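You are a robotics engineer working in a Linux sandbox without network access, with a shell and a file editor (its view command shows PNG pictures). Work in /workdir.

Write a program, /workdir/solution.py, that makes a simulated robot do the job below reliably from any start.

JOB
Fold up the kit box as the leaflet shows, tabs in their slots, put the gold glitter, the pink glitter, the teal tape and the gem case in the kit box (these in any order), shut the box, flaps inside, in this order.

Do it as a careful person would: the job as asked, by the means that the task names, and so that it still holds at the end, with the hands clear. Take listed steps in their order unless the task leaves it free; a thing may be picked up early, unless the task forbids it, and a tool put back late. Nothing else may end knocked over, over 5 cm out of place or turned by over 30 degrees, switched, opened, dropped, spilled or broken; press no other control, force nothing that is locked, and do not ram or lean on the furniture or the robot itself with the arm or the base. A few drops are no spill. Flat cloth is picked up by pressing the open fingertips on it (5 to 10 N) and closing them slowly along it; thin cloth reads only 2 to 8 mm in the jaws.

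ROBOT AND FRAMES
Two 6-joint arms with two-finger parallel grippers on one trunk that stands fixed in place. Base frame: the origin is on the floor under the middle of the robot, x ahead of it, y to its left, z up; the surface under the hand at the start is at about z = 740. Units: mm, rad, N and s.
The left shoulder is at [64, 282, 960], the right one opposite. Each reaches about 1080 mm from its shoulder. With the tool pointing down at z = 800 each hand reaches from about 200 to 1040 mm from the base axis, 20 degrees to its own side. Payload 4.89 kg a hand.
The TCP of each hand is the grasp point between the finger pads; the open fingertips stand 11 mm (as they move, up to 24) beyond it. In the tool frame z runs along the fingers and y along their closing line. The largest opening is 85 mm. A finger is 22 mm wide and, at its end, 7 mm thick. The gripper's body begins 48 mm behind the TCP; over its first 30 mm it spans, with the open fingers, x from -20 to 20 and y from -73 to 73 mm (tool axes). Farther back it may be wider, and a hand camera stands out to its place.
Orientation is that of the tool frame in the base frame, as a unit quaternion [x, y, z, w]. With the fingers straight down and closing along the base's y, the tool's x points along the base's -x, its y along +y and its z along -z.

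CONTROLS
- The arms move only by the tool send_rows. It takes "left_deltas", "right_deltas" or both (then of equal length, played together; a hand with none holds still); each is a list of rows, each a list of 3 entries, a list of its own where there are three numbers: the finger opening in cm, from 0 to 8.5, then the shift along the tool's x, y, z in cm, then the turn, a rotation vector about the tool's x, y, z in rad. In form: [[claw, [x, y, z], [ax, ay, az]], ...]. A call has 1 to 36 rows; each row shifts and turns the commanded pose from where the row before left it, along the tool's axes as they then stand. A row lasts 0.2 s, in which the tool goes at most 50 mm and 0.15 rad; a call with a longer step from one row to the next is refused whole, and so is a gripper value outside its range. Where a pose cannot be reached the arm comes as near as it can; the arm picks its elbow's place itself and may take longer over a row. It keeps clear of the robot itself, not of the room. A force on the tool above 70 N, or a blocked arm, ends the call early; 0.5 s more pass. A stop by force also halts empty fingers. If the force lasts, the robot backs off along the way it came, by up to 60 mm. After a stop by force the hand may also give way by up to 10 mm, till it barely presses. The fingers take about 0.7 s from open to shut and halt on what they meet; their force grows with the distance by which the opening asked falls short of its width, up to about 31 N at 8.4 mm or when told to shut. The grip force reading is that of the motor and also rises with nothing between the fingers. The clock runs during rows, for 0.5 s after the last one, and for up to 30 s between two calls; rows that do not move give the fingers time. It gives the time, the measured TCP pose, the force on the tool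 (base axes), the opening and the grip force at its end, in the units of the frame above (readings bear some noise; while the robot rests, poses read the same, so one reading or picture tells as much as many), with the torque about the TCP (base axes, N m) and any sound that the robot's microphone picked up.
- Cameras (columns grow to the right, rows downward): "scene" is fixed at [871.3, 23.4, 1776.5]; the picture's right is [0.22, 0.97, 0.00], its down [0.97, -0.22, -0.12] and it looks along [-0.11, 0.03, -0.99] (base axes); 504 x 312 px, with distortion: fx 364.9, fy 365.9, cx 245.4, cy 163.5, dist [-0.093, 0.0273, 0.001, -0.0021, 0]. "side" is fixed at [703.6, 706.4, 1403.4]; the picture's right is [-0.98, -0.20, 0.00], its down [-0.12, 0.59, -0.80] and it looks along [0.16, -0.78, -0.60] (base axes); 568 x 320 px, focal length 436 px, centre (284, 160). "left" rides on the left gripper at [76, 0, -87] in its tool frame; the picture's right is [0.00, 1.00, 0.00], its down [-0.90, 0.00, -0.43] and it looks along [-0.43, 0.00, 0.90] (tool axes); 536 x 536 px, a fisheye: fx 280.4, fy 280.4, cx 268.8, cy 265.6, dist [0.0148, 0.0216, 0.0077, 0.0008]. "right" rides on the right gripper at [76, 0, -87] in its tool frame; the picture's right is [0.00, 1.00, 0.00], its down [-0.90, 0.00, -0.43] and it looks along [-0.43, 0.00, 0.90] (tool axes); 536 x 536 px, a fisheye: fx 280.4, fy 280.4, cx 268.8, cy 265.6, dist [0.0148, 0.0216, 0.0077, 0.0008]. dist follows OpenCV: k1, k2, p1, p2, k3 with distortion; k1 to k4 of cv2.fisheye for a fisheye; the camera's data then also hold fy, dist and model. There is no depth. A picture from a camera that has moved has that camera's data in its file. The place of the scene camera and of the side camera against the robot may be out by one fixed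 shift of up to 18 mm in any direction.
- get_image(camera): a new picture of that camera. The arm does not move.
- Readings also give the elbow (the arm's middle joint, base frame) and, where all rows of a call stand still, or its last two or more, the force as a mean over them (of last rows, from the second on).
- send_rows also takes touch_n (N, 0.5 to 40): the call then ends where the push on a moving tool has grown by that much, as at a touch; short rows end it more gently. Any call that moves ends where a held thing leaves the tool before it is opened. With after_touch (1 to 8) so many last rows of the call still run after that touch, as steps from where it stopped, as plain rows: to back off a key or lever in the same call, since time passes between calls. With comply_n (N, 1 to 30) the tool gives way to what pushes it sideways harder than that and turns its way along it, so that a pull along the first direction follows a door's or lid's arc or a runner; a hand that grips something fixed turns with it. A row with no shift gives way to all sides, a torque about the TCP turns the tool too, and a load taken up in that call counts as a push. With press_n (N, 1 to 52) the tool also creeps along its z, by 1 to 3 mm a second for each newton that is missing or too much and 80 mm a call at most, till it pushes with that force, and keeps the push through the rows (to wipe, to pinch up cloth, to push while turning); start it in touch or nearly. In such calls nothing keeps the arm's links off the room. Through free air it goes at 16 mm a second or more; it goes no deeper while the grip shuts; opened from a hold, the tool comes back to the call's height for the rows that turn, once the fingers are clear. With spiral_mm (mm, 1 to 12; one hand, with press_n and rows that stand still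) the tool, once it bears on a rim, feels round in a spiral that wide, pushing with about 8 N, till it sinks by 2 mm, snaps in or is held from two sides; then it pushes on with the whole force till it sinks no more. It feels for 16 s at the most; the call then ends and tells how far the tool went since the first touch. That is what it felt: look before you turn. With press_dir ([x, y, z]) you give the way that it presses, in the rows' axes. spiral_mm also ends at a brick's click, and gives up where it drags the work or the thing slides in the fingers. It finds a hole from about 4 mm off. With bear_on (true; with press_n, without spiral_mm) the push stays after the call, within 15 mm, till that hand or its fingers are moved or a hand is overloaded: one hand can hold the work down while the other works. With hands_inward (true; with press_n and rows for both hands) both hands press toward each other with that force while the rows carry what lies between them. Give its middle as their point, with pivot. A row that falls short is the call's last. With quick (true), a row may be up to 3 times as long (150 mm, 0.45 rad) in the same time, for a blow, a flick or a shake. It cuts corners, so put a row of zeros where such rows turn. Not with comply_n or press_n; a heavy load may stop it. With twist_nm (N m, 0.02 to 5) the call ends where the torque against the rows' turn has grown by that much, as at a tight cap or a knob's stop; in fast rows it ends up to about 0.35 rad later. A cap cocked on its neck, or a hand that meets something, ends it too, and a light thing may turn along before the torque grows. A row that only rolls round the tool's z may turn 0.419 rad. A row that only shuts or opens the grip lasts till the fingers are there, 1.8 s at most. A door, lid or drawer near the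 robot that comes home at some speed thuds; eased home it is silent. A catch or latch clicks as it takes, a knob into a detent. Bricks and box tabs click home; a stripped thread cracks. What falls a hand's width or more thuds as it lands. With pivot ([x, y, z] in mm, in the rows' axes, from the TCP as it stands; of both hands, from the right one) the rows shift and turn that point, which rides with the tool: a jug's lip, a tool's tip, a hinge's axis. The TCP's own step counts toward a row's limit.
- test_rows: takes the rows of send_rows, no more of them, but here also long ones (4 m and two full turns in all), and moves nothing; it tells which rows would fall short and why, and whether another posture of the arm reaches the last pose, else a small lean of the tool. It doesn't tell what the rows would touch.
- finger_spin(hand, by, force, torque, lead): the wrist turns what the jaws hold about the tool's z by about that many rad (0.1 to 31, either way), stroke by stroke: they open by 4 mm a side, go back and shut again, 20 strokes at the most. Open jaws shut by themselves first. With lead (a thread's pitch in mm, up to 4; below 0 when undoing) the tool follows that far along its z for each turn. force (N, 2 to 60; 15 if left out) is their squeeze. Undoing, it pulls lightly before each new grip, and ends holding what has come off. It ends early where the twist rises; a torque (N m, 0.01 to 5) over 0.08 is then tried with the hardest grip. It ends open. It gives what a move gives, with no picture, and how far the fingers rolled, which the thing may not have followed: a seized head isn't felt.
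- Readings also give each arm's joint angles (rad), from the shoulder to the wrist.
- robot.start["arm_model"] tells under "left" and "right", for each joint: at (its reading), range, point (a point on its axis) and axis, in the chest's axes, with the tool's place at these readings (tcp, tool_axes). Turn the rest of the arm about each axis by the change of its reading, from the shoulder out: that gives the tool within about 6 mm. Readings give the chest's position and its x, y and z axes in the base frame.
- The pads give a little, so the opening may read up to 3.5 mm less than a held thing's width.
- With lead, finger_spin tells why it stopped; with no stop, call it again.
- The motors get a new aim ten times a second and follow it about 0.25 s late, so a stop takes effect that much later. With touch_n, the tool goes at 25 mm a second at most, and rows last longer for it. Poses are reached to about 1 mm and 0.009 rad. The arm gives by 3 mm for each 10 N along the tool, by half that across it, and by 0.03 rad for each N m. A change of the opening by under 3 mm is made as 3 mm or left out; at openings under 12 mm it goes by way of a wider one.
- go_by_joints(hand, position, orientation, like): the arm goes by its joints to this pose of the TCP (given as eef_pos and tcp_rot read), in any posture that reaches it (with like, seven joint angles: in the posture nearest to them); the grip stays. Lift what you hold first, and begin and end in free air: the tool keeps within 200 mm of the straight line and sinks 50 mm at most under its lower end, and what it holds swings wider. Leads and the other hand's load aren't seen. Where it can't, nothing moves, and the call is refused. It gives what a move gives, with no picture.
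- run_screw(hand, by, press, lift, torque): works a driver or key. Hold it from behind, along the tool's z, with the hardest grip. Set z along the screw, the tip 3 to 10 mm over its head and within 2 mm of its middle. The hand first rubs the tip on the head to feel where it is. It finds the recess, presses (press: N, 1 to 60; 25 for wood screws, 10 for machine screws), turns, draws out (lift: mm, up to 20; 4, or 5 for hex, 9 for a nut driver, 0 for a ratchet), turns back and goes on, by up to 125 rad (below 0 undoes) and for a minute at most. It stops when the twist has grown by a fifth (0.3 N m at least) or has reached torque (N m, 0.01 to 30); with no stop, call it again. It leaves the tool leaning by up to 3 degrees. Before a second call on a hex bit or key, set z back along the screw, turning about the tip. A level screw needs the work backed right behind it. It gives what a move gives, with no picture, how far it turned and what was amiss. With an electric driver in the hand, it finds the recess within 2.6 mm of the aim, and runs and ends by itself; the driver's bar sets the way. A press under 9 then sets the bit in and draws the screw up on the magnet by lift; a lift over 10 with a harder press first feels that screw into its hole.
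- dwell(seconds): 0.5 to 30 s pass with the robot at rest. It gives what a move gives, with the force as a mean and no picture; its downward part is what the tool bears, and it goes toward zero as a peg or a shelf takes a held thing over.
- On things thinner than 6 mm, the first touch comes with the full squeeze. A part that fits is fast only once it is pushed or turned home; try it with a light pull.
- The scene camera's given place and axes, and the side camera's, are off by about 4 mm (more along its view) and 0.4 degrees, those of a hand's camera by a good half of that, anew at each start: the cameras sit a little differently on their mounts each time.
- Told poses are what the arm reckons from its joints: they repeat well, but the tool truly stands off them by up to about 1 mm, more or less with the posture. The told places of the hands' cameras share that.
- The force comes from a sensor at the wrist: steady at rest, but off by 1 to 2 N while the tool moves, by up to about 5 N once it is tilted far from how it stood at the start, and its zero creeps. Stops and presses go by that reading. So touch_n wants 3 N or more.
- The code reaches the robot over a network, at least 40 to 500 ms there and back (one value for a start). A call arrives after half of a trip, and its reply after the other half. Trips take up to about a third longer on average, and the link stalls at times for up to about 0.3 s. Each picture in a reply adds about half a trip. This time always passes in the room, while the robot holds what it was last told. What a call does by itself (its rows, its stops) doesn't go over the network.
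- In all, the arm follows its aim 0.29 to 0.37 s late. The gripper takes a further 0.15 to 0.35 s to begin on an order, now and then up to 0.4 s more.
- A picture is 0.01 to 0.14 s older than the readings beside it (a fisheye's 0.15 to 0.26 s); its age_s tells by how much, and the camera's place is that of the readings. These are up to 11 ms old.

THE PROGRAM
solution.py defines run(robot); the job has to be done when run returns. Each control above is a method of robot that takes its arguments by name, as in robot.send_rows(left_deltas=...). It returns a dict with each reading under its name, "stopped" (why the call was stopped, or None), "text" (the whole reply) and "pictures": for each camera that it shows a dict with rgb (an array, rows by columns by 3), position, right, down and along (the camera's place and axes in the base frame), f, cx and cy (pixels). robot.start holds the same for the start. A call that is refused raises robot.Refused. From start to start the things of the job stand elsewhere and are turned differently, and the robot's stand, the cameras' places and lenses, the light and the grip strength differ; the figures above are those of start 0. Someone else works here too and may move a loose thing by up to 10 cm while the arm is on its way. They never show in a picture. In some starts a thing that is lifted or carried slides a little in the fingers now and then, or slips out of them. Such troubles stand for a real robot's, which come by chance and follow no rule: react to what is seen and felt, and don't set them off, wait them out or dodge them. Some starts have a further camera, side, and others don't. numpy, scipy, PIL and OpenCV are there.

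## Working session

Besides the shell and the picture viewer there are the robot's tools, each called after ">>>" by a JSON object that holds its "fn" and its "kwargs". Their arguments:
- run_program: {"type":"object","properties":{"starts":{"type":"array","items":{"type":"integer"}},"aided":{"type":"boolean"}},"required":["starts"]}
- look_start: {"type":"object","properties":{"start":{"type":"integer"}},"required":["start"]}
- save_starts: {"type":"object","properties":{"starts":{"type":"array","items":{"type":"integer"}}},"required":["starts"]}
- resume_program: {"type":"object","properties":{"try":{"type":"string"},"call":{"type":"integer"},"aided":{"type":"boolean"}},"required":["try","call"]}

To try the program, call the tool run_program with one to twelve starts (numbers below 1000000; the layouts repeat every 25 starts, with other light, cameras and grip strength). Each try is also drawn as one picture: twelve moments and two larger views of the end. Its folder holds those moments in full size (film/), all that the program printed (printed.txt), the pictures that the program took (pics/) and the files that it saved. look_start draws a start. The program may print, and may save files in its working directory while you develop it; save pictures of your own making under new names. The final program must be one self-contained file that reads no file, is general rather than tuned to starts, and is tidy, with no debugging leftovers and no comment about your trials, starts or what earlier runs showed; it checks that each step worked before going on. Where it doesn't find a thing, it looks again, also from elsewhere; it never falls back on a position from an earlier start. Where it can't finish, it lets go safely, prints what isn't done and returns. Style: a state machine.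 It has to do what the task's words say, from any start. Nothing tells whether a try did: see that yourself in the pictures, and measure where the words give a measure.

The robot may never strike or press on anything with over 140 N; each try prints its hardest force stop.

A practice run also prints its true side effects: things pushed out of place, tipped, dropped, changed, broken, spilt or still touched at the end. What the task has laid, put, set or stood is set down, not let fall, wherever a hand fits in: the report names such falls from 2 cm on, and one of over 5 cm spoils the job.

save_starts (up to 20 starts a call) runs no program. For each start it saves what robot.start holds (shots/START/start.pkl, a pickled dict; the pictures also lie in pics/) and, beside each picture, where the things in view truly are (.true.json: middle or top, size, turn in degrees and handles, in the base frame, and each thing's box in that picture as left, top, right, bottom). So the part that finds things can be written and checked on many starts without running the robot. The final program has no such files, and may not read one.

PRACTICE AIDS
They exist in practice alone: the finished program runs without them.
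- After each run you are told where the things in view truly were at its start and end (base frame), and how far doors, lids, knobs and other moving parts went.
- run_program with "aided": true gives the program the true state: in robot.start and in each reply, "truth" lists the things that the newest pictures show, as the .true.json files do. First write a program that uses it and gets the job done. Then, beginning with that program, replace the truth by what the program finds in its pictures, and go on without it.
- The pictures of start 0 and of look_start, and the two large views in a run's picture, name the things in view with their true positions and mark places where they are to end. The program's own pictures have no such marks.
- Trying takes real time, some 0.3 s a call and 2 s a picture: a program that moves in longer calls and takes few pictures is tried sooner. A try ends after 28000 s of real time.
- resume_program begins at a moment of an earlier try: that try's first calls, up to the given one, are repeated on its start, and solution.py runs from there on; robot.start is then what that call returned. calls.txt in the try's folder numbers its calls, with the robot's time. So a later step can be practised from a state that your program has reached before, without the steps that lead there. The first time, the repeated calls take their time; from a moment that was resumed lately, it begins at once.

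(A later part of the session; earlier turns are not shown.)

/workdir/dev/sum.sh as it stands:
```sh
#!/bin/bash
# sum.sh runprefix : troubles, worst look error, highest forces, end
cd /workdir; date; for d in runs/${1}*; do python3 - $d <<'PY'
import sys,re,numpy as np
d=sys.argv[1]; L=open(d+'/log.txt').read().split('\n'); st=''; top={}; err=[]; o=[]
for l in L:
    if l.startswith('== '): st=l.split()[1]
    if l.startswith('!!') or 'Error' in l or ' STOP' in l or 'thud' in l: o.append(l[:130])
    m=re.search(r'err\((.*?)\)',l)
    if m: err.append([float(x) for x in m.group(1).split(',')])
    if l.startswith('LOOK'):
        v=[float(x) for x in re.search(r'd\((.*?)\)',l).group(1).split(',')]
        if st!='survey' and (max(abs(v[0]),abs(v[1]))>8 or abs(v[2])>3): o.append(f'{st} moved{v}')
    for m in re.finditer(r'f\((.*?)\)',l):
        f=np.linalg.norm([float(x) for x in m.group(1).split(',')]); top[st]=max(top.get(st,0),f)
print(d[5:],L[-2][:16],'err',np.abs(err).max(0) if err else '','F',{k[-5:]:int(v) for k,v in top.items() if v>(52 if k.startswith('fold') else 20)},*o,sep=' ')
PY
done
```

>>> {"fn": "run_program", "kwargs": {"starts": [48,65,51,52,55,56,59,60], "aided": true}}

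```text
start 48: the program ran to its end; ended at 862 s after 369 calls; force stops 0; side effects: none; picture: runs/056_start48/film.png
truly, at the start (base frame, mm): kit box middle [774.0, -11.0, 741.0], turned 8.0 degrees; gold glitter middle [968.0, 78.0, 758.0], turned 86.0 degrees; kit box inside top [774.0, -9.0, 743.0], turned 8.0 degrees; pink glitter middle [978.0, 228.0, 758.0], turned 86.0 degrees; teal tape middle [973.0, 153.0, 757.0], turned 86.0 degrees; gem case middle [984.0, 308.0, 757.0], turned 86.0 degrees; kit box left front ear middle [677.0, -118.0, 741.0], turned to -0.0 degrees (shut 90.0, open 0.0); kit box left side middle [664.0, -26.0, 741.0], turned to -0.0 degrees (shut 90.0, open 0.0); kit box lid flap middle [738.0, 247.0, 741.0], turned to 0.0 degrees (shut 90.0, open 0.0); kit box left lid wing middle [649.0, 155.0, 741.0], turned to 0.0 degrees (shut 90.0, open 0.0); kit box lid middle [749.0, 166.0, 741.0], turned to -0.0 degrees (shut 90.0, open 0.0); kit box left back ear middle [651.0, 64.0, 741.0], turned to 0.0 degrees (shut 90.0, open 0.0); kit box wall top middle [791.0, -130.0, 741.0], turned to -0.0 degrees (shut 90.0, open 0.0); kit box front wall middle [787.0, -102.0, 741.0], turned to -0.0 degrees (shut 90.0, open 0.0); kit box inner wall middle [795.0, -158.0, 741.0], turned to -0.0 degrees (shut 90.0, open 0.0); kit box right lid wing middle [849.0, 183.0, 741.0], turned to 0.0 degrees (shut 90.0, open 0.0)
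truly, at the end (base frame, mm): kit box middle [746.0, -110.0, 741.0], turned 0.0 degrees; gold glitter middle [750.0, -133.0, 753.0], turned 2.0 degrees; kit box inside top [746.0, -109.0, 743.0], turned 0.0 degrees; pink glitter middle [748.0, -81.0, 753.0], turned 2.0 degrees; teal tape middle [798.0, -107.0, 752.0], turned -88.0 degrees; gem case middle [699.0, -106.0, 752.0], turned -90.0 degrees; kit box wall top middle [746.0, -174.0, 791.0], turned to 92.5 degrees (shut 90.0, open 0.0); kit box lid middle [746.0, -103.0, 791.0], turned to 93.2 degrees (shut 90.0, open 0.0); kit box lid flap middle [746.0, -166.0, 769.0], turned to 86.5 degrees (shut 90.0, open 0.0); kit box front wall middle [746.0, -177.0, 767.0], turned to 89.4 degrees (shut 90.0, open 0.0); kit box inner wall middle [746.0, -170.0, 767.0], turned to 86.7 degrees (shut 90.0, open 0.0); kit box left front ear middle [689.0, -174.0, 767.0], turned to 89.6 degrees (shut 90.0, open 0.0); kit box back wall middle [747.0, -43.0, 767.0], turned to 87.5 degrees (shut 90.0, open 0.0); kit box right front ear middle [804.0, -174.0, 767.0], turned to 89.6 degrees (shut 90.0, open 0.0); kit box left back ear middle [688.0, -47.0, 767.0], turned to 89.4 degrees (shut 90.0, open 0.0); kit box right back ear middle [805.0, -47.0, 767.0], turned to 89.4 degrees (shut 90.0, open 0.0)
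truly, parts that move: kit box left front ear turns from 90 (shut) to 0 (open) degrees: -0 at the start, -27.4 to 146.3 on the way, 89.6 at the end; kit box left side turns from 90 (shut) to 0 (open) degrees: -0 at the start, -0 to 146 on the way, 89.8 at the end; kit box lid flap turns from 90 (shut) to 0 (open) degrees: 0 at the start, 0 to 113 on the way, 86.5 at the end; kit box left lid wing turns from 90 (shut) to 0 (open) degrees: 0 at the start, 0 to 157.8 on the way, 90.1 at the end; kit box lid turns from 90 (shut) to 0 (open) degrees: -0 at the start, -0.9 to 93.2 on the way, 93.2 at the end; kit box left back ear turns from 90 (shut) to 0 (open) degrees: 0 at the start, -27.4 to 151.1 on the way, 89.4 at the end; kit box wall top turns from 90 (shut) to 0 (open) degrees: -0 at the start, -0 to 95.1 on the way, 92.5 at the end; kit box front wall turns from 90 (shut) to 0 (open) degrees: -0 at the start, -0.1 to 90.6 on the way, 89.4 at the end
The box is folded, packed and shut.

start 65: the program ran to its end; ended at 636 s after 267 calls; force stops 0; side effects: none; picture: runs/056_start65/film.png
truly, at the start (base frame, mm): kit box middle [759.0, -45.0, 741.0], turned -147.0 degrees; gold glitter middle [991.0, 196.0, 758.0], turned -88.0 degrees; kit box inside top [760.0, -46.0, 743.0], turned -147.0 degrees; pink glitter middle [995.0, 47.0, 758.0], turned -88.0 degrees; teal tape middle [993.0, 121.0, 757.0], turned -88.0 degrees; gem case middle [997.0, -33.0, 757.0], turned -88.0 degrees; kit box right lid wing middle [774.0, -251.0, 741.0], turned to 0.0 degrees (shut 90.0, open 0.0); kit box right back ear middle [716.0, -182.0, 741.0], turned to 0.0 degrees (shut 90.0, open 0.0); kit box right side middle [665.0, -106.0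, 741.0], turned to -0.0 degrees (shut 90.0, open 0.0); kit box lid middle [857.0, -193.0, 741.0], turned to -0.0 degrees (shut 90.0, open 0.0); kit box back wall middle [809.0, -121.0, 741.0], turned to -0.0 degrees (shut 90.0, open 0.0); kit box lid flap middle [902.0, -262.0, 741.0], turned to 0.0 degrees (shut 90.0, open 0.0); kit box right front ear middle [615.0, -29.0, 741.0], turned to -0.0 degrees (shut 90.0, open 0.0); kit box inner wall middle [677.0, 79.0, 741.0], turned to -0.0 degrees (shut 90.0, open 0.0); kit box wall top middle [692.0, 56.0, 741.0], turned to -0.0 degrees (shut 90.0, open 0.0); kit box left lid wing middle [942.0, -140.0, 741.0], turned to 0.0 degrees (shut 90.0, open 0.0)
truly, at the end (base frame, mm): kit box middle [755.0, 98.0, 741.0], turned -179.0 degrees; gold glitter middle [991.0, 196.0, 758.0], turned -88.0 degrees; kit box inside top [755.0, 96.0, 743.0], turned -179.0 degrees; pink glitter middle [995.0, 47.0, 758.0], turned -88.0 degrees; teal tape middle [993.0, 121.0, 757.0], turned -88.0 degrees; gem case middle [997.0, -33.0, 757.0], turned -88.0 degrees; kit box inner wall middle [753.0, 223.0, 794.0], turned to 34.7 degrees (shut 90.0, open 0.0); kit box wall top middle [753.0, 211.0, 769.0], turned to 1.4 degrees (shut 90.0, open 0.0); kit box right front ear middle [693.0, 162.0, 770.0], turned to 86.5 degrees (shut 90.0, open 0.0); kit box left front ear middle [815.0, 165.0, 771.0], turned to 85.7 degrees (shut 90.0, open 0.0); kit box front wall middle [753.0, 186.0, 754.0], turned to 31.0 degrees (shut 90.0, open 0.0); kit box lid middle [758.0, -80.0, 742.0], turned to -0.0 degrees (shut 90.0, open 0.0); kit box right back ear middle [663.0, 6.0, 766.0], turned to -8.4 degrees (shut 90.0, open 0.0); kit box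 right side middle [665.0, 97.0, 766.0], turned to 83.0 degrees (shut 90.0, open 0.0); kit box back wall middle [756.0, 6.0, 742.0], turned to 0.0 degrees (shut 90.0, open 0.0); kit box left side middle [845.0, 100.0, 766.0], turned to 81.5 degrees (shut 90.0, open 0.0)
truly, parts that move: kit box right lid wing turns from 90 (shut) to 0 (open) degrees: 0 at the start, 0 to 0 on the way, -0 at the end; kit box right back ear turns from 90 (shut) to 0 (open) degrees: 0 at the start, -21.2 to 0.1 on the way, -8.4 at the end; kit box right side turns from 90 (shut) to 0 (open) degrees: -0 at the start, -0 to 143.7 on the way, 83 at the end; kit box lid turns from 90 (shut) to 0 (open) degrees: -0 at the start, -0.3 to -0 on the way, -0 at the end; kit box back wall turns from 90 (shut) to 0 (open) degrees: -0 at the start, -0 to 0.3 on the way, 0 at the end; kit box lid flap turns from 90 (shut) to 0 (open) degrees: 0 at the start, 0 to 0 on the way, -0 at the end; kit box right front ear turns from 90 (shut) to 0 (open) degrees: -0 at the start, -21.2 to 146 on the way, 86.5 at the end; kit box inner wall turns from 90 (shut) to 0 (open) degrees: -0 at the start, -0 to 68.5 on the way, 34.7 at the end
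fold_front_wall: the doubled front wall is not between the fingers
fold_front_wall: the doubled front wall is not between the fingers
fold_front_wall: the panel's edge was not felt
fold_front_wall: the panel's edge was not felt
fold_front_wall: the doubled front wall is not between the fingers
fold_front_wall: the panel's edge was not felt
fold_front_wall: the panel's edge was not felt
fold_front_wall: the panel's edge was not felt
Not done: folding the box, putting the gold glitter in, putting the pink glitter in, putting the teal tape in, putting the gem case in, shutting the box.

start 51: the program ran to its end; ended at 802 s after 366 calls; force stops 0; side effects: none; picture: runs/056_start51/film.png
truly, at the start (base frame, mm): kit box middle [773.0, -92.0, 741.0], turned 168.0 degrees; gold glitter middle [987.0, 189.0, 758.0], turned -94.0 degrees; kit box inside top [773.0, -94.0, 743.0], turned 168.0 degrees; pink glitter middle [976.0, 40.0, 758.0], turned -94.0 degrees; teal tape middle [981.0, 114.0, 757.0], turned -94.0 degrees; gem case middle [970.0, -40.0, 757.0], turned -94.0 degrees; kit box right lid wing middle [637.0, -249.0, 741.0], turned to 0.0 degrees (shut 90.0, open 0.0); kit box right front ear middle [683.0, 21.0, 741.0], turned to -0.0 degrees (shut 90.0, open 0.0); kit box right back ear middle [645.0, -159.0, 741.0], turned to 0.0 degrees (shut 90.0, open 0.0); kit box right side middle [664.0, -69.0, 741.0], turned to -0.0 degrees (shut 90.0, open 0.0); kit box lid flap middle [720.0, -347.0, 741.0], turned to 0.0 degrees (shut 90.0, open 0.0); kit box lid middle [736.0, -267.0, 741.0], turned to -0.0 degrees (shut 90.0, open 0.0); kit box inner wall middle [803.0, 53.0, 741.0], turned to -0.0 degrees (shut 90.0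, open 0.0); kit box wall top middle [798.0, 25.0, 741.0], turned to -0.0 degrees (shut 90.0, open 0.0); kit box back wall middle [754.0, -182.0, 741.0], turned to -0.0 degrees (shut 90.0, open 0.0); kit box front wall middle [792.0, -2.0, 741.0], turned to -0.0 degrees (shut 90.0, open 0.0)
truly, at the end (base frame, mm): kit box middle [747.0, 108.0, 741.0], turned -180.0 degrees; gold glitter middle [751.0, 136.0, 753.0], turned -4.0 degrees; kit box inside top [747.0, 107.0, 743.0], turned -180.0 degrees; pink glitter middle [749.0, 83.0, 753.0], turned -5.0 degrees; teal tape middle [803.0, 104.0, 752.0], turned -95.0 degrees; gem case middle [699.0, 105.0, 752.0], turned 90.0 degrees; kit box wall top middle [747.0, 172.0, 791.0], turned to 92.4 degrees (shut 90.0, open 0.0); kit box lid middle [747.0, 101.0, 792.0], turned to 92.2 degrees (shut 90.0, open 0.0); kit box lid flap middle [747.0, 164.0, 772.0], turned to 87.4 degrees (shut 90.0, open 0.0); kit box front wall middle [747.0, 175.0, 767.0], turned to 89.4 degrees (shut 90.0, open 0.0); kit box inner wall middle [747.0, 168.0, 767.0], turned to 86.7 degrees (shut 90.0, open 0.0); kit box right front ear middle [689.0, 172.0, 767.0], turned to 89.6 degrees (shut 90.0, open 0.0); kit box back wall middle [747.0, 41.0, 767.0], turned to 87.4 degrees (shut 90.0, open 0.0); kit box left front ear middle [804.0, 172.0, 767.0], turned to 89.6 degrees (shut 90.0, open 0.0); kit box right back ear middle [688.0, 45.0, 767.0], turned to 89.4 degrees (shut 90.0, open 0.0); kit box left back ear middle [806.0, 45.0, 767.0], turned to 89.4 degrees (shut 90.0, open 0.0)
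truly, parts that move: kit box right lid wing turns from 90 (shut) to 0 (open) degrees: 0 at the start, 0 to 158 on the way, 90.1 at the end; kit box right front ear turns from 90 (shut) to 0 (open) degrees: -0 at the start, -24.5 to 148.3 on the way, 89.6 at the end; kit box right back ear turns from 90 (shut) to 0 (open) degrees: 0 at the start, -24.4 to 153.1 on the way, 89.4 at the end; kit box right side turns from 90 (shut) to 0 (open) degrees: -0 at the start, -0 to 144.9 on the way, 89.8 at the end; kit box lid flap turns from 90 (shut) to 0 (open) degrees: 0 at the start, 0 to 113.7 on the way, 87.4 at the end; kit box lid turns from 90 (shut) to 0 (open) degrees: -0 at the start, -1 to 92.2 on the way, 92.2 at the end; kit box inner wall turns from 90 (shut) to 0 (open) degrees: -0 at the start, -0 to 122.1 on the way, 86.7 at the end; kit box wall top turns from 90 (shut) to 0 (open) degrees: -0 at the start, -0 to 95.1 on the way, 92.4 at the end
The box is folded, packed and shut.

start 52: the program ran to its end; ended at 806 s after 371 calls; force stops 0; side effects: none; picture: runs/056_start52/film.png
truly, at the start (base frame, mm): kit box middle [786.0, -73.0, 741.0], turned 6.0 degrees; gold glitter middle [999.0, 135.0, 758.0], turned -92.0 degrees; kit box inside top [786.0, -71.0, 743.0], turned 6.0 degrees; pink glitter middle [994.0, -15.0, 758.0], turned -92.0 degrees; teal tape middle [996.0, 60.0, 757.0], turned -92.0 degrees; gem case middle [991.0, -95.0, 757.0], turned -92.0 degrees; kit box left lid wing middle [667.0, 97.0, 741.0], turned to 0.0 degrees (shut 90.0, open 0.0); kit box left front ear middle [685.0, -177.0, 741.0], turned to -0.0 degrees (shut 90.0, open 0.0); kit box left side middle [675.0, -85.0, 741.0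], turned to -0.0 degrees (shut 90.0, open 0.0); kit box left back ear middle [666.0, 6.0, 741.0], turned to 0.0 degrees (shut 90.0, open 0.0); kit box lid flap middle [759.0, 186.0, 741.0], turned to 0.0 degrees (shut 90.0, open 0.0); kit box lid middle [768.0, 104.0, 741.0], turned to -0.0 degrees (shut 90.0, open 0.0); kit box front wall middle [795.0, -164.0, 741.0], turned to -0.0 degrees (shut 90.0, open 0.0); kit box wall top middle [798.0, -193.0, 741.0], turned to -0.0 degrees (shut 90.0, open 0.0); kit box inner wall middle [801.0, -220.0, 741.0], turned to -0.0 degrees (shut 90.0, open 0.0); kit box back wall middle [777.0, 18.0, 741.0], turned to -0.0 degrees (shut 90.0, open 0.0)
truly, at the end (base frame, mm): kit box middle [747.0, -106.0, 741.0], turned 0.0 degrees; gold glitter middle [751.0, -129.0, 753.0], turned -179.0 degrees; kit box inside top [747.0, -104.0, 743.0], turned 0.0 degrees; pink glitter middle [749.0, -77.0, 753.0], turned -179.0 degrees; teal tape middle [796.0, -101.0, 752.0], turned 91.0 degrees; gem case middle [704.0, -103.0, 752.0], turned -91.0 degrees; kit box wall top middle [747.0, -169.0, 791.0], turned to 92.5 degrees (shut 90.0, open 0.0); kit box lid middle [747.0, -99.0, 791.0], turned to 92.9 degrees (shut 90.0, open 0.0); kit box lid flap middle [747.0, -161.0, 770.0], turned to 86.8 degrees (shut 90.0, open 0.0); kit box front wall middle [747.0, -173.0, 767.0], turned to 89.4 degrees (shut 90.0, open 0.0); kit box inner wall middle [747.0, -166.0, 767.0], turned to 86.6 degrees (shut 90.0, open 0.0); kit box left front ear middle [690.0, -169.0, 767.0], turned to 89.6 degrees (shut 90.0, open 0.0); kit box back wall middle [747.0, -38.0, 767.0], turned to 87.5 degrees (shut 90.0, open 0.0); kit box right front ear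 middle [804.0, -169.0, 767.0], turned to 89.6 degrees (shut 90.0, open 0.0); kit box left back ear middle [689.0, -42.0, 767.0], turned to 89.4 degrees (shut 90.0, open 0.0); kit box right back ear middle [806.0, -43.0, 767.0], turned to 89.4 degrees (shut 90.0, open 0.0)
truly, parts that move: kit box left lid wing turns from 90 (shut) to 0 (open) degrees: 0 at the start, 0 to 157.5 on the way, 90.3 at the end; kit box left front ear turns from 90 (shut) to 0 (open) degrees: -0 at the start, -27 to 147.3 on the way, 89.6 at the end; kit box left side turns from 90 (shut) to 0 (open) degrees: -0 at the start, -0 to 145.8 on the way, 89.8 at the end; kit box left back ear turns from 90 (shut) to 0 (open) degrees: 0 at the start, -27 to 152.1 on the way, 89.4 at the end; kit box lid flap turns from 90 (shut) to 0 (open) degrees: 0 at the start, 0 to 115 on the way, 86.8 at the end; kit box lid turns from 90 (shut) to 0 (open) degrees: -0 at the start, -0.9 to 92.9 on the way, 92.9 at the end; kit box front wall turns from 90 (shut) to 0 (open) degrees: -0 at the start, -0.2 to 90.6 on the way, 89.4 at the end; kit box wall top turns from 90 (shut) to 0 (open) degrees: -0 at the start, -0 to 95.2 on the way, 92.5 at the end
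The box is folded, packed and shut.

start 55: the program ran to its end; ended at 829 s after 381 calls; force stops 0; side effects: none; picture: runs/056_start55/film.png
truly, at the start (base frame, mm): kit box middle [728.0, 87.0, 741.0], turned -9.0 degrees; gold glitter middle [979.0, 210.0, 758.0], turned -89.0 degrees; kit box inside top [729.0, 89.0, 743.0], turned -9.0 degrees; pink glitter middle [982.0, 60.0, 758.0], turned -89.0 degrees; teal tape middle [981.0, 135.0, 757.0], turned -89.0 degrees; gem case middle [984.0, -20.0, 757.0], turned -89.0 degrees; kit box left lid wing middle [659.0, 282.0, 741.0], turned to 0.0 degrees (shut 90.0, open 0.0); kit box left back ear middle [633.0, 195.0, 741.0], turned to 0.0 degrees (shut 90.0, open 0.0); kit box left side middle [618.0, 105.0, 741.0], turned to -0.0 degrees (shut 90.0, open 0.0); kit box lid middle [757.0, 263.0, 741.0], turned to -0.0 degrees (shut 90.0, open 0.0); kit box back wall middle [743.0, 178.0, 741.0], turned to -0.0 degrees (shut 90.0, open 0.0); kit box lid flap middle [771.0, 344.0, 741.0], turned to 0.0 degrees (shut 90.0, open 0.0); kit box inner wall middle [704.0, -59.0, 741.0], turned to -0.0 degrees (shut 90.0, open 0.0); kit box wall top middle [709.0, -31.0, 741.0], turned to -0.0 degrees (shut 90.0, open 0.0); kit box left front ear middle [603.0, 14.0, 741.0], turned to -0.0 degrees (shut 90.0, open 0.0); kit box front wall middle [713.0, -3.0, 741.0], turned to -0.0 degrees (shut 90.0, open 0.0)
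truly, at the end (base frame, mm): kit box middle [745.0, -109.0, 741.0], turned 0.0 degrees; gold glitter middle [747.0, -133.0, 753.0], turned 178.0 degrees; pink glitter middle [746.0, -82.0, 753.0], turned 170.0 degrees; teal tape middle [796.0, -107.0, 752.0], turned 88.0 degrees; gem case middle [700.0, -106.0, 752.0], turned -91.0 degrees; kit box wall top middle [745.0, -172.0, 791.0], turned to 92.4 degrees (shut 90.0, open 0.0); kit box lid middle [745.0, -102.0, 792.0], turned to 92.0 degrees (shut 90.0, open 0.0); kit box lid flap middle [745.0, -164.0, 772.0], turned to 87.6 degrees (shut 90.0, open 0.0); kit box front wall middle [745.0, -176.0, 767.0], turned to 89.4 degrees (shut 90.0, open 0.0); kit box inner wall middle [745.0, -168.0, 767.0], turned to 86.7 degrees (shut 90.0, open 0.0); kit box left front ear middle [688.0, -172.0, 767.0], turned to 89.6 degrees (shut 90.0, open 0.0); kit box back wall middle [746.0, -41.0, 767.0], turned to 87.4 degrees (shut 90.0, open 0.0); kit box right front ear middle [802.0, -172.0, 767.0], turned to 89.6 degrees (shut 90.0, open 0.0); kit box left back ear middle [687.0, -45.0, 767.0], turned to 89.4 degrees (shut 90.0, open 0.0); kit box right back ear middle [804.0, -46.0, 767.0], turned to 89.4 degrees (shut 90.0, open 0.0); kit box left lid wing middle [663.0, -104.0, 774.0], turned to 90.0 degrees (shut 90.0, open 0.0)
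truly, parts that move: kit box left lid wing turns from 90 (shut) to 0 (open) degrees: 0 at the start, 0 to 159.4 on the way, 90 at the end; kit box left back ear turns from 90 (shut) to 0 (open) degrees: 0 at the start, -24.7 to 151.8 on the way, 89.4 at the end; kit box left side turns from 90 (shut) to 0 (open) degrees: -0 at the start, -0 to 145 on the way, 89.8 at the end; kit box lid turns from 90 (shut) to 0 (open) degrees: -0 at the start, -0.9 to 92 on the way, 92 at the end; kit box back wall turns from 90 (shut) to 0 (open) degrees: -0 at the start, -1.1 to 90.5 on the way, 87.4 at the end; kit box lid flap turns from 90 (shut) to 0 (open) degrees: 0 at the start, 0 to 114.7 on the way, 87.6 at the end; kit box inner wall turns from 90 (shut) to 0 (open) degrees: -0 at the start, -0 to 126 on the way, 86.7 at the end; kit box wall top turns from 90 (shut) to 0 (open) degrees: -0 at the start, -0 to 95.3 on the way, 92.4 at the end
pack: stopped in row 5 (left hand): the held thing left the tool; the commanded pose is now the measured one
The box is folded, packed and shut.

start 56: the program ran to its end; ended at 823 s after 366 calls; force stops 0; side effects: none; picture: runs/056_start56/film.png
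truly, at the start (base frame, mm): kit box middle [744.0, -83.0, 741.0], turned -7.0 degrees; gold glitter middle [962.0, 115.0, 758.0], turned -91.0 degrees; kit box inside top [745.0, -81.0, 743.0], turned -7.0 degrees; pink glitter middle [960.0, -35.0, 758.0], turned -91.0 degrees; teal tape middle [961.0, 40.0, 757.0], turned -91.0 degrees; gem case middle [959.0, -115.0, 757.0], turned -91.0 degrees; kit box left front ear middle [622.0, -161.0, 741.0], turned to -0.0 degrees (shut 90.0, open 0.0); kit box inner wall middle [726.0, -230.0, 741.0], turned to -0.0 degrees (shut 90.0, open 0.0); kit box wall top middle [729.0, -202.0, 741.0], turned to -0.0 degrees (shut 90.0, open 0.0); kit box front wall middle [733.0, -174.0, 741.0], turned to -0.0 degrees (shut 90.0, open 0.0); kit box left lid wing middle [667.0, 110.0, 741.0], turned to 0.0 degrees (shut 90.0, open 0.0); kit box left side middle [634.0, -69.0, 741.0], turned to -0.0 degrees (shut 90.0, open 0.0); kit box lid flap middle [777.0, 175.0, 741.0], turned to 0.0 degrees (shut 90.0, open 0.0); kit box right front ear middle [844.0, -188.0, 741.0], turned to -0.0 degrees (shut 90.0, open 0.0); kit box lid middle [766.0, 94.0, 741.0], turned to -0.0 degrees (shut 90.0, open 0.0); kit box left back ear middle [645.0, 22.0, 741.0], turned to 0.0 degrees (shut 90.0, open 0.0)
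truly, at the end (base frame, mm): kit box middle [747.0, -109.0, 741.0], turned 0.0 degrees; gold glitter middle [750.0, -133.0, 753.0], turned 176.0 degrees; kit box inside top [747.0, -108.0, 743.0], turned 0.0 degrees; pink glitter middle [749.0, -83.0, 753.0], turned 176.0 degrees; teal tape middle [795.0, -107.0, 752.0], turned 84.0 degrees; gem case middle [703.0, -106.0, 752.0], turned -90.0 degrees; kit box wall top middle [747.0, -173.0, 791.0], turned to 92.4 degrees (shut 90.0, open 0.0); kit box lid middle [747.0, -102.0, 792.0], turned to 92.5 degrees (shut 90.0, open 0.0); kit box lid flap middle [747.0, -164.0, 771.0], turned to 87.1 degrees (shut 90.0, open 0.0); kit box front wall middle [747.0, -176.0, 767.0], turned to 89.4 degrees (shut 90.0, open 0.0); kit box inner wall middle [747.0, -169.0, 767.0], turned to 86.7 degrees (shut 90.0, open 0.0); kit box left front ear middle [690.0, -172.0, 767.0], turned to 89.6 degrees (shut 90.0, open 0.0); kit box back wall middle [747.0, -42.0, 767.0], turned to 87.5 degrees (shut 90.0, open 0.0); kit box right front ear middle [804.0, -173.0, 767.0], turned to 89.6 degrees (shut 90.0, open 0.0); kit box left back ear middle [689.0, -46.0, 767.0], turned to 89.4 degrees (shut 90.0, open 0.0); kit box right back ear middle [806.0, -46.0, 767.0], turned to 89.4 degrees (shut 90.0, open 0.0)
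truly, parts that move: kit box left front ear turns from 90 (shut) to 0 (open) degrees: -0 at the start, -25.3 to 148.1 on the way, 89.6 at the end; kit box inner wall turns from 90 (shut) to 0 (open) degrees: -0 at the start, -0 to 124 on the way, 86.7 at the end; kit box wall top turns from 90 (shut) to 0 (open) degrees: -0 at the start, -0 to 95.1 on the way, 92.4 at the end; kit box front wall turns from 90 (shut) to 0 (open) degrees: -0 at the start, -0.1 to 90.6 on the way, 89.4 at the end; kit box left lid wing turns from 90 (shut) to 0 (open) degrees: 0 at the start, 0 to 158.4 on the way, 89.8 at the end; kit box left side turns from 90 (shut) to 0 (open) degrees: -0 at the start, -0 to 145.2 on the way, 89.7 at the end; kit box lid flap turns from 90 (shut) to 0 (open) degrees: 0 at the start, 0 to 112.9 on the way, 87.1 at the end; kit box right front ear turns from 90 (shut) to 0 (open) degrees: -0 at the start, -25.2 to 144 on the way, 89.6 at the end
The box is folded, packed and shut.

start 59: the program ran to its end; ended at 969 s after 444 calls; force stops 0; side effects: none; picture: runs/056_start59/film.png
truly, at the start (base frame, mm): kit box middle [733.0, -111.0, 741.0], turned -158.0 degrees; gold glitter middle [996.0, 92.0, 758.0], turned -93.0 degrees; kit box inside top [734.0, -112.0, 743.0], turned -158.0 degrees; pink glitter middle [988.0, -57.0, 758.0], turned -93.0 degrees; teal tape middle [992.0, 17.0, 757.0], turned -93.0 degrees; gem case middle [983.0, -137.0, 757.0], turned -93.0 degrees; kit box right back ear middle [665.0, -237.0, 741.0], turned to 0.0 degrees (shut 90.0, open 0.0); kit box inner wall middle [677.0, 26.0, 741.0], turned to -0.0 degrees (shut 90.0, open 0.0); kit box right side middle [630.0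, -153.0, 741.0], turned to 0.0 degrees (shut 90.0, open 0.0); kit box right lid wing middle [709.0, -317.0, 741.0], turned to 0.0 degrees (shut 90.0, open 0.0); kit box wall top middle [688.0, 0.0, 741.0], turned to -0.0 degrees (shut 90.0, open 0.0); kit box right front ear middle [595.0, -68.0, 741.0], turned to -0.0 degrees (shut 90.0, open 0.0); kit box front wall middle [698.0, -26.0, 741.0], turned to -0.0 degrees (shut 90.0, open 0.0); kit box back wall middle [768.0, -196.0, 741.0], turned to -0.0 degrees (shut 90.0, open 0.0); kit box lid middle [801.0, -276.0, 741.0], turned to -0.0 degrees (shut 90.0, open 0.0); kit box left front ear middle [801.0, 17.0, 741.0], turned to -0.0 degrees (shut 90.0, open 0.0)
truly, at the end (base frame, mm): kit box middle [744.0, 345.0, 741.0], turned -180.0 degrees; gold glitter middle [748.0, 367.0, 753.0], turned -2.0 degrees; kit box inside top [744.0, 343.0, 743.0], turned -180.0 degrees; pink glitter middle [747.0, 313.0, 753.0], turned -2.0 degrees; teal tape middle [795.0, 342.0, 752.0], turned -91.0 degrees; gem case middle [697.0, 338.0, 752.0], turned 90.0 degrees; kit box right side middle [657.0, 345.0, 767.0], turned to 89.5 degrees (shut 90.0, open 0.0); kit box right lid wing middle [662.0, 197.0, 815.0], turned to 89.6 degrees (shut 90.0, open 0.0); kit box right back ear middle [686.0, 281.0, 767.0], turned to 89.1 degrees (shut 90.0, open 0.0); kit box right front ear middle [686.0, 408.0, 767.0], turned to 89.6 degrees (shut 90.0, open 0.0); kit box wall top middle [744.0, 408.0, 791.0], turned to 92.4 degrees (shut 90.0, open 0.0); kit box inner wall middle [744.0, 405.0, 767.0], turned to 86.8 degrees (shut 90.0, open 0.0); kit box front wall middle [744.0, 412.0, 767.0], turned to 89.4 degrees (shut 90.0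, open 0.0); kit box lid flap middle [745.0, 147.0, 862.0], turned to 60.6 degrees (shut 90.0, open 0.0); kit box lid middle [744.0, 186.0, 799.0], turned to 26.3 degrees (shut 90.0, open 0.0); kit box back wall middle [744.0, 254.0, 749.0], turned to 17.6 degrees (shut 90.0, open 0.0)
truly, parts that move: kit box right back ear turns from 90 (shut) to 0 (open) degrees: 0 at the start, -23.2 to 151.5 on the way, 89.1 at the end; kit box inner wall turns from 90 (shut) to 0 (open) degrees: -0 at the start, -0 to 124.3 on the way, 86.8 at the end; kit box right side turns from 90 (shut) to 0 (open) degrees: 0 at the start, 0 to 144.5 on the way, 89.5 at the end; kit box right lid wing turns from 90 (shut) to 0 (open) degrees: 0 at the start, 0 to 158 on the way, 89.6 at the end; kit box wall top turns from 90 (shut) to 0 (open) degrees: -0 at the start, -0 to 95.1 on the way, 92.4 at the end; kit box right front ear turns from 90 (shut) to 0 (open) degrees: -0 at the start, -23.3 to 146.5 on the way, 89.6 at the end; kit box front wall turns from 90 (shut) to 0 (open) degrees: -0 at the start, -0.2 to 90.6 on the way, 89.4 at the end; kit box back wall turns from 90 (shut) to 0 (open) degrees: -0 at the start, -1.6 to 36.8 on the way, 17.6 at the end
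shut_lid: the flap does not go in
recover: the box is not in sight
recover: the box is not in sight
recover: the box is not in sight
Not done: shutting the box.

start 60: the program ran to its end; ended at 858 s after 369 calls; force stops 0; side effects: none; picture: runs/056_start60/film.png
truly, at the start (base frame, mm): kit box middle [799.0, -33.0, 741.0], turned -1.0 degrees; gold glitter middle [1026.0, -59.0, 758.0], turned 94.0 degrees; kit box inside top [799.0, -32.0, 743.0], turned -1.0 degrees; pink glitter middle [1016.0, 91.0, 758.0], turned 94.0 degrees; teal tape middle [1021.0, 16.0, 757.0], turned 94.0 degrees; gem case middle [1011.0, 171.0, 757.0], turned 94.0 degrees; kit box left front ear middle [686.0, -125.0, 741.0], turned to -0.0 degrees (shut 90.0, open 0.0); kit box inner wall middle [797.0, -182.0, 741.0], turned to -0.0 degrees (shut 90.0, open 0.0); kit box wall top middle [798.0, -154.0, 741.0], turned to -0.0 degrees (shut 90.0, open 0.0); kit box front wall middle [798.0, -125.0, 741.0], turned to -0.0 degrees (shut 90.0, open 0.0); kit box left side middle [687.0, -32.0, 741.0], turned to -0.0 degrees (shut 90.0, open 0.0); kit box lid flap middle [801.0, 227.0, 741.0], turned to 0.0 degrees (shut 90.0, open 0.0); kit box left lid wing middle [700.0, 149.0, 741.0], turned to 0.0 degrees (shut 90.0, open 0.0); kit box right front ear middle [909.0, -127.0, 741.0], turned to -0.0 degrees (shut 90.0, open 0.0); kit box lid middle [800.0, 145.0, 741.0], turned to -0.0 degrees (shut 90.0, open 0.0); kit box left back ear middle [688.0, 59.0, 741.0], turned to 0.0 degrees (shut 90.0, open 0.0)
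truly, at the end (base frame, mm): kit box middle [745.0, -107.0, 741.0], turned 0.0 degrees; gold glitter middle [747.0, -131.0, 753.0], turned 3.0 degrees; pink glitter middle [747.0, -82.0, 753.0], turned 6.0 degrees; teal tape middle [790.0, -104.0, 752.0], turned -83.0 degrees; gem case middle [694.0, -104.0, 752.0], turned -91.0 degrees; kit box wall top middle [746.0, -170.0, 791.0], turned to 92.5 degrees (shut 90.0, open 0.0); kit box lid middle [745.0, -99.0, 792.0], turned to 92.5 degrees (shut 90.0, open 0.0); kit box lid flap middle [746.0, -162.0, 771.0], turned to 87.2 degrees (shut 90.0, open 0.0); kit box front wall middle [746.0, -173.0, 767.0], turned to 89.4 degrees (shut 90.0, open 0.0); kit box inner wall middle [746.0, -166.0, 767.0], turned to 86.7 degrees (shut 90.0, open 0.0); kit box left front ear middle [688.0, -170.0, 767.0], turned to 89.6 degrees (shut 90.0, open 0.0); kit box back wall middle [745.0, -39.0, 767.0], turned to 87.5 degrees (shut 90.0, open 0.0); kit box right front ear middle [803.0, -170.0, 767.0], turned to 89.6 degrees (shut 90.0, open 0.0); kit box left back ear middle [687.0, -43.0, 767.0], turned to 89.4 degrees (shut 90.0, open 0.0); kit box right back ear middle [804.0, -43.0, 767.0], turned to 89.4 degrees (shut 90.0, open 0.0); kit box left lid wing middle [663.0, -103.0, 773.0], turned to 90.2 degrees (shut 90.0, open 0.0)
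truly, parts that move: kit box left front ear turns from 90 (shut) to 0 (open) degrees: -0 at the start, -23.7 to 149.2 on the way, 89.6 at the end; kit box inner wall turns from 90 (shut) to 0 (open) degrees: -0 at the start, -0 to 123.5 on the way, 86.7 at the end; kit box wall top turns from 90 (shut) to 0 (open) degrees: -0 at the start, -0 to 95.2 on the way, 92.5 at the end; kit box front wall turns from 90 (shut) to 0 (open) degrees: -0 at the start, -0.1 to 90.6 on the way, 89.4 at the end; kit box left side turns from 90 (shut) to 0 (open) degrees: -0 at the start, -0 to 144.6 on the way, 89.8 at the end; kit box lid flap turns from 90 (shut) to 0 (open) degrees: 0 at the start, 0 to 114.4 on the way, 87.2 at the end; kit box left lid wing turns from 90 (shut) to 0 (open) degrees: 0 at the start, 0 to 158.3 on the way, 90.2 at the end; kit box right front ear turns from 90 (shut) to 0 (open) degrees: -0 at the start, -25.9 to 145.6 on the way, 89.6 at the end
The box is folded, packed and shut.
```

```bash
cd /workdir; dev/sum.sh 056 | cut -c1-260; awk '/== fold_front_wall/{c++} c>=1' runs/056_start65/log.txt | head -34 | sed -E 's/^([0-9]+) [^ ]*\//\1 /' | cut -c1-150; grep -A0 -E "LOOK|TROUBLE" runs/056_start65/log.txt | tail -18 | cut -c1-100
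```

```text
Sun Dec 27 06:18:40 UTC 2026
056_start48 == end 861.1 err [1.7 1.  0.3] F {'_wall': 43, 't_lid': 46}
056_start51 == end 801.4 err [1.8 1.6 0.9] F {'_wall': 43, 't_lid': 47}
056_start52 == end 805.7 err [2.  1.1 0.5] F {'_wall': 43, 't_lid': 46}
056_start55 == end 829.1 err [2.9 1.9 0.5] F {'_wall': 43, 't_lid': 47} !! TROUBLE pack stopped in row 5 (left hand): the held thing left the tool; the commanded pose is now the measured one
056_start56 == end 822.9 err [1.2 1.9 0.6] F {'_wall': 43, 't_lid': 47}
056_start59 == end 968.5 err [2.2 0.8 0.7] F {'_wall': 43, 't_lid': 46} !! TROUBLE shut_lid the flap does not go in !! TROUBLE look the box is not in sight !! TROUBLE look the box is not in sight !! TROUBLE look the box is not in sight
056_start60 == end 856.9 err [1.5 1.6 0.7] F {'_wall': 43, 't_lid': 46}
056_start65 == end 634.8 err [1.8 1.4 0.5] F {} !! TROUBLE fold_front_wall the doubled front wall is not between the fingers !! TROUBLE fold_front_wall the doubled front wall is not between the fingers !! TROUBLE fold_front_wall the panel's edge was not felt !
== fold_front_wall after call 97 t=246
98 pin:798 F(1,-190,110.4) L(1,46,69.9) |-0,1,0
99 lower:203 L(1,46,11.7) |-0,1,0
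100 press:224 L(1,45,7.2)f(-7,3,25) |1,1,0
101 lift_edge:883 F(-0,-191,70.5) L(1,45,7.2)f(-7,3,25) |1,1,0
102 lower:203 F(-1,-192,6.6) L(1,45,7.2)f(-6,2,25) |1,0,0
103 lift_edge:887 F(-0,-192,-1.3)f(1,0,2) L(1,45,7.2)f(-6,2,25) |1,0,0 TOUCH
104 lift_edge:890 F(0,-181,-1.5)f(0,-8,1) L(2,45,7.2)f(-6,3,25) |1,1,0
105 lift_edge:896 F(1,-179,-1.1)f(-0,-17,2) L(2,47,7.2)f(-4,6,25) |2,2,0
106 lift_edge:903 F(1,-157,40.4)f(-0,-11,9) L(3,48,7.2)f(-3,8,24) |2,4,0 IW=46 WT=11
107 lift_edge:905 F(0,-191,-0.0) L(3,48,7.3)f(-2,6,24) |2,3,0 IW=19 WT=-0
108 crease_flat_wall:971 F(0,-64,73.6)f(2,-1,2) L(3,46,7.2)f(-2,5,24) |2,1,0 IW=68 WT=13 FW=68
109 crease_flat_wall:972 F(1,-154,72.4) L(3,46,7.2)f(-2,6,25) |2,1,0 IW=35 WT=1 FW=32
110 raise_open_wall:980 F(52,-185,72.3)w49.9 L(3,45,7.2)f(-2,5,24) |2,1,0
111 raise_open_wall:981 F(52,-54,66.8)w49.9 L(3,45,7.3)f(-1,4,24) |2,1,0
112 roll_inner_wall:1003 F(52,-49,53.6)w41.3 L(3,45,7.2)f(-1,4,24) |2,1,0
113 roll_inner_wall:1003 F(52,-50,43.2)w37.9 L(3,45,7.2)f(-1,4,24) |2,1,0
114 roll_inner_wall:1003 F(52,-53,34.6)w31.9 L(3,45,7.2)f(-1,4,24) |2,1,0
115 roll_inner_wall:1003 F(52,-56,28.7)w28.1 L(3,45,7.2)f(-1,4,24) |2,1,0
116 roll_inner_wall:1003 F(53,-58,25.1)w23.3 L(3,45,7.2)f(-1,4,24) |2,1,0
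117 roll_inner_wall:1003 F(52,-61,22.1)w18.0 L(3,45,7.2)f(-1,4,24) |2,1,0
118 roll_inner_wall:1003 F(52,-63,19.7)w13.2 L(3,45,7.2)f(-1,4,24) |2,1,0
119 grip:210 F(52,-63,20.7)f(1,2,1)w2.9 L(3,45,7.3)f(-1,4,24) |2,0,0 fFE=90
!! TROUBLE fold_front_wall the doubled front wall is not between the fingers
120 grip:210 F(52,-63,20.4)w22.8 L(3,45,7.1)f(-1,3,24) |2,0,0 fFE=86
121 rise:236 F(52,-64,119.5)w22.8 L(3,45,7.1)f(-1,3,24) |2,0,0
122 rise:236 L(0,108,108.4) |2,1,0
123 rise:236 L(1,115,119.7) |2,1,0
124 hover:734 F(-9,-65,164.7) L(-10,155,164.8) |2,1,0
LOOK d(2,-1,0) m0.51 err(0.1,0.2,0.0) FW22/31 IW72/35
== fold_front_wall after call 126 t=318
127 pin:798 F(-0,-190,110.1) L(0,44,69.5) |-0,0,-0
128 lower:203 L(0,45,11.4) |-0,0,-0
129 press:224 L(1,45,7.2)f(-8,2,25) |1,0,-0
--
LOOK d(0,-1,0) m0.52 err(0.2,0.8,-0.3) FW18/31 WT-8/1 IW60/35
--
!! TROUBLE fold_front_wall the doubled front wall is not between the fingers
--
LOOK d(1,-1,0) m0.47 err(0.1,1.0,-0.3) FW4/23 IW60/30
--
!! TROUBLE fold_front_wall the panel's edge was not felt
--
LOOK d(1,-1,0) m0.51 err(-0.1,-0.4,-0.2) FW12/31 IW60/35
--
!! TROUBLE fold_front_wall the panel's edge was not felt
--
LOOK d(1,0,0) m0.51 err(-0.5,0.7,-0.1) FW14/31 IW60/35
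--
!! TROUBLE fold_front_wall the panel's edge was not felt
--
LOOK d(1,-1,0) m0.52 err(-0.6,0.3,-0.1) FW14/31 IW60/35
```

```bash
cd /workdir; awk '/== shut_lid/{c++} c>=1' runs/056_start59/log.txt | head -38 | sed -E 's/^([0-9]+) [^ ]*\//\1 /' | cut -c1-170
```

```text
== shut_lid after call 344 t=757
345 pinch_front_wall:807 F(1,-62,70.8)w33.9 L(341,92,214.5) |-0,1,0
346 lower:203 F(1,-62,25.7)w33.9 |-0,1,0
347 grip:210 F(1,-62,24.7)w9.6 |-0,1,0
348 carry:814 F(-167,4,24.9)w9.6 |-103,5,90 gold[3,-28,13]t0 pink[3,25,13]t0 teal[51,0,12]t0 gem [-47,2,12]t0
349 grip:210 F(-0,-62,25.4)w34.5 |-1,1,0 WT=92
350 rise:236 F(0,-62,64.1)w34.5 |-1,1,0
351 release_front_wall:823 F(0,-59,62.4) |-1,1,0
352 lower:203 F(0,-59,57.3) |-1,1,0
353 press:224 F(0,-58,51.1)f(-10,-0,41) |-1,1,0
354 release_front_wall:826 F(1,-58,51.1)f(-11,-0,45) L(-91,446,215.6) |-1,1,0 WT=94
355 rise:236 F(0,-59,57.8) |-1,-0,0
356 rise:236 F(0,-59,80.0) |-1,-0,0
357 lower_lid:1145 F(-0,-55,65.8)f(-2,-3,1)w40.0 L(0,236,46.3)f(1,-2,1)w80.0 |-1,-0,0
358 press:224 F(0,-55,60.1)f(-5,-2,12)w40.9 |-1,-0,0
359 lower_lid:1150 L(-1,38,67.5)f(1,-3,0)w80.0 |-1,-118,0 gold[3,-24,13]t0 pink[3,32,13]t0 teal[51,3,12]t0 gem [-47,6,12]t0 BW=37 LID=42
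360 lower_lid:1153 F(-0,-55,48.9)f(-2,-3,0)w40.0 |-1,-119,0
361 lower_lid:1154 F(-0,-115,54.4)f(-2,-2,1)w40.0 |-1,-121,0 gold[3,-24,13]t0 pink[2,32,13]t0 teal[51,3,12]t0 gem [-47,6,12]t0
362 tuck_flap:1164 L(0,35,63.5)f(1,-3,-0)w80.0 |-1,-133,0 gold[3,-23,13]t0 pink[2,33,13]t0 teal[51,4,12]t0 gem [-47,7,12]t0
363 tuck_flap:1165 F(-1,-88,109.2)w40.0 |-1,-133,0 BW=34
364 tuck_flap:1166 F(-1,-59,77.1)w40.0 |-1,-133,0
365 tuck_flap:1167 F(0,-66,58.0)w40.0 L(-1,30,52.6)w80.0 |-1,-168,-0 gold[3,-23,13]t0 pink[2,33,13]t0 teal[51,4,12]t0 gem [-47,7,12]t0 BW=28
366 tuck_flap:1169 F(-0,-101,67.2)w40.0 |-1,-168,-0
367 tuck_flap:1170 L(-1,28,46.2)w80.0 |-1,-168,-0 BW=33
368 level_lid:1179 F(-1,-67,106.3)f(-1,-2,0)w40.0 |-1,-168,-0
369 level_lid:1180 F(0,-51,81.7)f(-1,-2,0)w40.0 |-2,-162,0 gold[4,-23,13]t0 pink[3,32,13]t0 teal[51,4,12]t0 gem [-47,7,12]t0 LID=47 TOUCH
370 level_lid:1182 F(-1,-89,136.7)f(-2,-2,0)w40.0 |-2,-163,0
371 tuck_flap:1164 L(-1,36,63.2)w80.0 |-2,-162,0 BW=26 LID=34
372 tuck_flap:1165 F(-1,-89,109.6)w40.0 |-2,-163,0
373 tuck_flap:1166 F(-1,-59,77.7)w40.0 |-2,-163,0
374 tuck_flap:1167 F(-1,-66,58.8)w40.0 L(-1,31,52.5)w80.0 |-2,-210,0 gold[4,-23,13]t0 pink[3,32,13]t0 teal[52,3,12]t0 gem [-47,7,12]t0 BW=12 LID=39 FL=68
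375 tuck_flap:1169 F(-1,-100,67.3)w40.0 |-2,-211,0
376 tuck_flap:1170 L(-1,29,45.5)w80.0 |-1,-236,0 gold[3,-23,13]t0 pink[3,31,13]t0 teal[51,3,12]t0 gem [-48,7,12]t0 BW=18 LID=30 FL=61
377 level_lid:1179 F(-1,-68,106.7)f(-2,-2,1)w40.0 |-1,-236,0
378 level_lid:1180 F(-1,-55,87.6)f(-1,-2,1)w40.0 |-1,-236,0 TOUCH
379 level_lid:1182 F(0,-89,136.9)f(-2,-2,0)w40.0 |-1,-236,0
380 tuck_flap:1164 L(-1,36,62.6)f(1,-2,-1)w80.0 |-1,-236,0
381 tuck_flap:1165 F(0,-89,109.0)w40.0 |-1,-236,0
```

```bash
cd /workdir; for d in runs/056_start{48,51,52,55,56,59,60} runs/051_start{46,47,49,53,54}; do echo "$(basename $d): $(grep -E 'lower_lid' $d/log.txt | head -3 | sed -E 's/^[0-9]+ [^ ]+ //; s/ (gold|pink|teal|gem )\[[^]]*\]t[0-9]+//g; s/L\([^)]*\)(f\([^)]*\))?w[0-9.]+//; s/[nf](S|W|FE|BE)=[-0-9]+ ?//g' | tr '\n' ';' | cut -c1-220)"; done; grep -E "LOOK" runs/056_start59/log.txt | tail -3
```

```text
056_start48:  F(-0,-55,66.1)f(-0,-2,-2)w40.0 |2,0,0;F(0,-55,59.7)f(-2,-1,14)w40.5 |2,0,0; F(1,-55,59.7)f(-1,-2,11)w40.5 |2,0,0 LID=53 BW=90;
056_start51: F(-0,-55,65.9)f(-0,-0,-2)w40.0  |2,-1,0;F(0,-55,59.9)f(-2,0,12)w40.3 |2,-1,0;F(0,-55,59.9)f(-2,-0,12)w40.3  |2,-1,0 LID=52 BW=90;
056_start52:  F(0,-55,65.7)f(-1,1,2)w39.9 |2,0,0;F(0,-55,59.9)f(-3,1,12)w40.3 |2,0,0; F(0,-55,59.9)f(-3,1,12)w39.9 |2,0,0 LID=52 BW=90;
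056_start55:  F(-1,-55,66.3)f(2,-0,1)w40.0 |-0,1,0;F(-1,-55,60.4)f(-1,1,11)w40.5 |-0,1,0; F(-0,-55,60.3)f(-0,0,11)w40.5 |-0,1,0 LID=52 BW=90;
056_start56:  F(-1,-55,66.4)f(0,4,-0)w40.0 |2,1,0;F(-0,-55,59.6)f(-3,4,13)w40.5 |2,1,0; F(0,-55,59.6)f(-3,4,12)w40.5 |2,1,0 LID=52 BW=90;
056_start59: F(-0,-55,65.8)f(-2,-3,1)w40.0  |-1,-0,0;F(0,-55,60.1)f(-5,-2,12)w40.9 |-1,-0,0; |-1,-118,0 BW=37 LID=42;
056_start60:  F(1,-56,66.5)w39.9 |1,1,0;F(1,-56,60.0)f(-2,-0,12)w39.9 |1,1,0; F(1,-56,60.0)f(-2,-0,12)w39.9 |1,1,0 LID=52 BW=90;
051_start46:  F(0,-55,66.4)w40.2 |1,1,0;F(0,-55,60.5)f(-2,-0,12)w40.2 |1,1,0; F(1,-55,60.4)f(-2,-1,12)w40.2 |1,1,0 BW=90 LID=54;
051_start47:  F(1,-55,66.1)f(-2,1,-0)w40.0 |1,1,0;F(1,-55,59.8)f(-3,3,11)w40.3 |1,1,0; F(1,-55,59.7)f(-3,1,13)w40.3 |1,1,0 LID=53 BW=90;
051_start49:  F(0,-55,65.7)f(1,-0,5)w40.0 |2,0,0;F(0,-55,60.1)f(1,-0,8)w40.0 |2,0,0; F(0,-55,59.9)f(0,-0,11)w40.0 |2,0,0 BW=90 LID=52;
051_start53:  F(0,-56,65.8)w40.0 |0,0,0;F(1,-55,60.1)f(-4,-0,12)w40.7 |0,0,0; F(1,-55,60.1)f(-3,0,12)w40.3 |0,0,0 LID=52 BW=90;
051_start54:  F(-0,-55,66.4)f(-3,1,0)w40.0 |3,-1,0;F(-0,-55,60.2)f(-6,1,12)w40.3 |3,-1,0; F(0,-55,60.1)f(-5,1,12)w40.3 |3,-1,0 LID=52 BW=90;
LOOK d(-0,0,0) m0.46 err(2.0,0.5,0.2) BW42/22 LID6/31 gold pink teal
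LOOK d(0,0,-0) m0.46 err(1.2,-0.1,0.1) BW42/22 LID6/31 gold pink teal
LOOK d(0,-0,-0) m0.47 err(1.4,-0.4,-0.2) BW42/22 LID6/31 gem  gold pink teal
```

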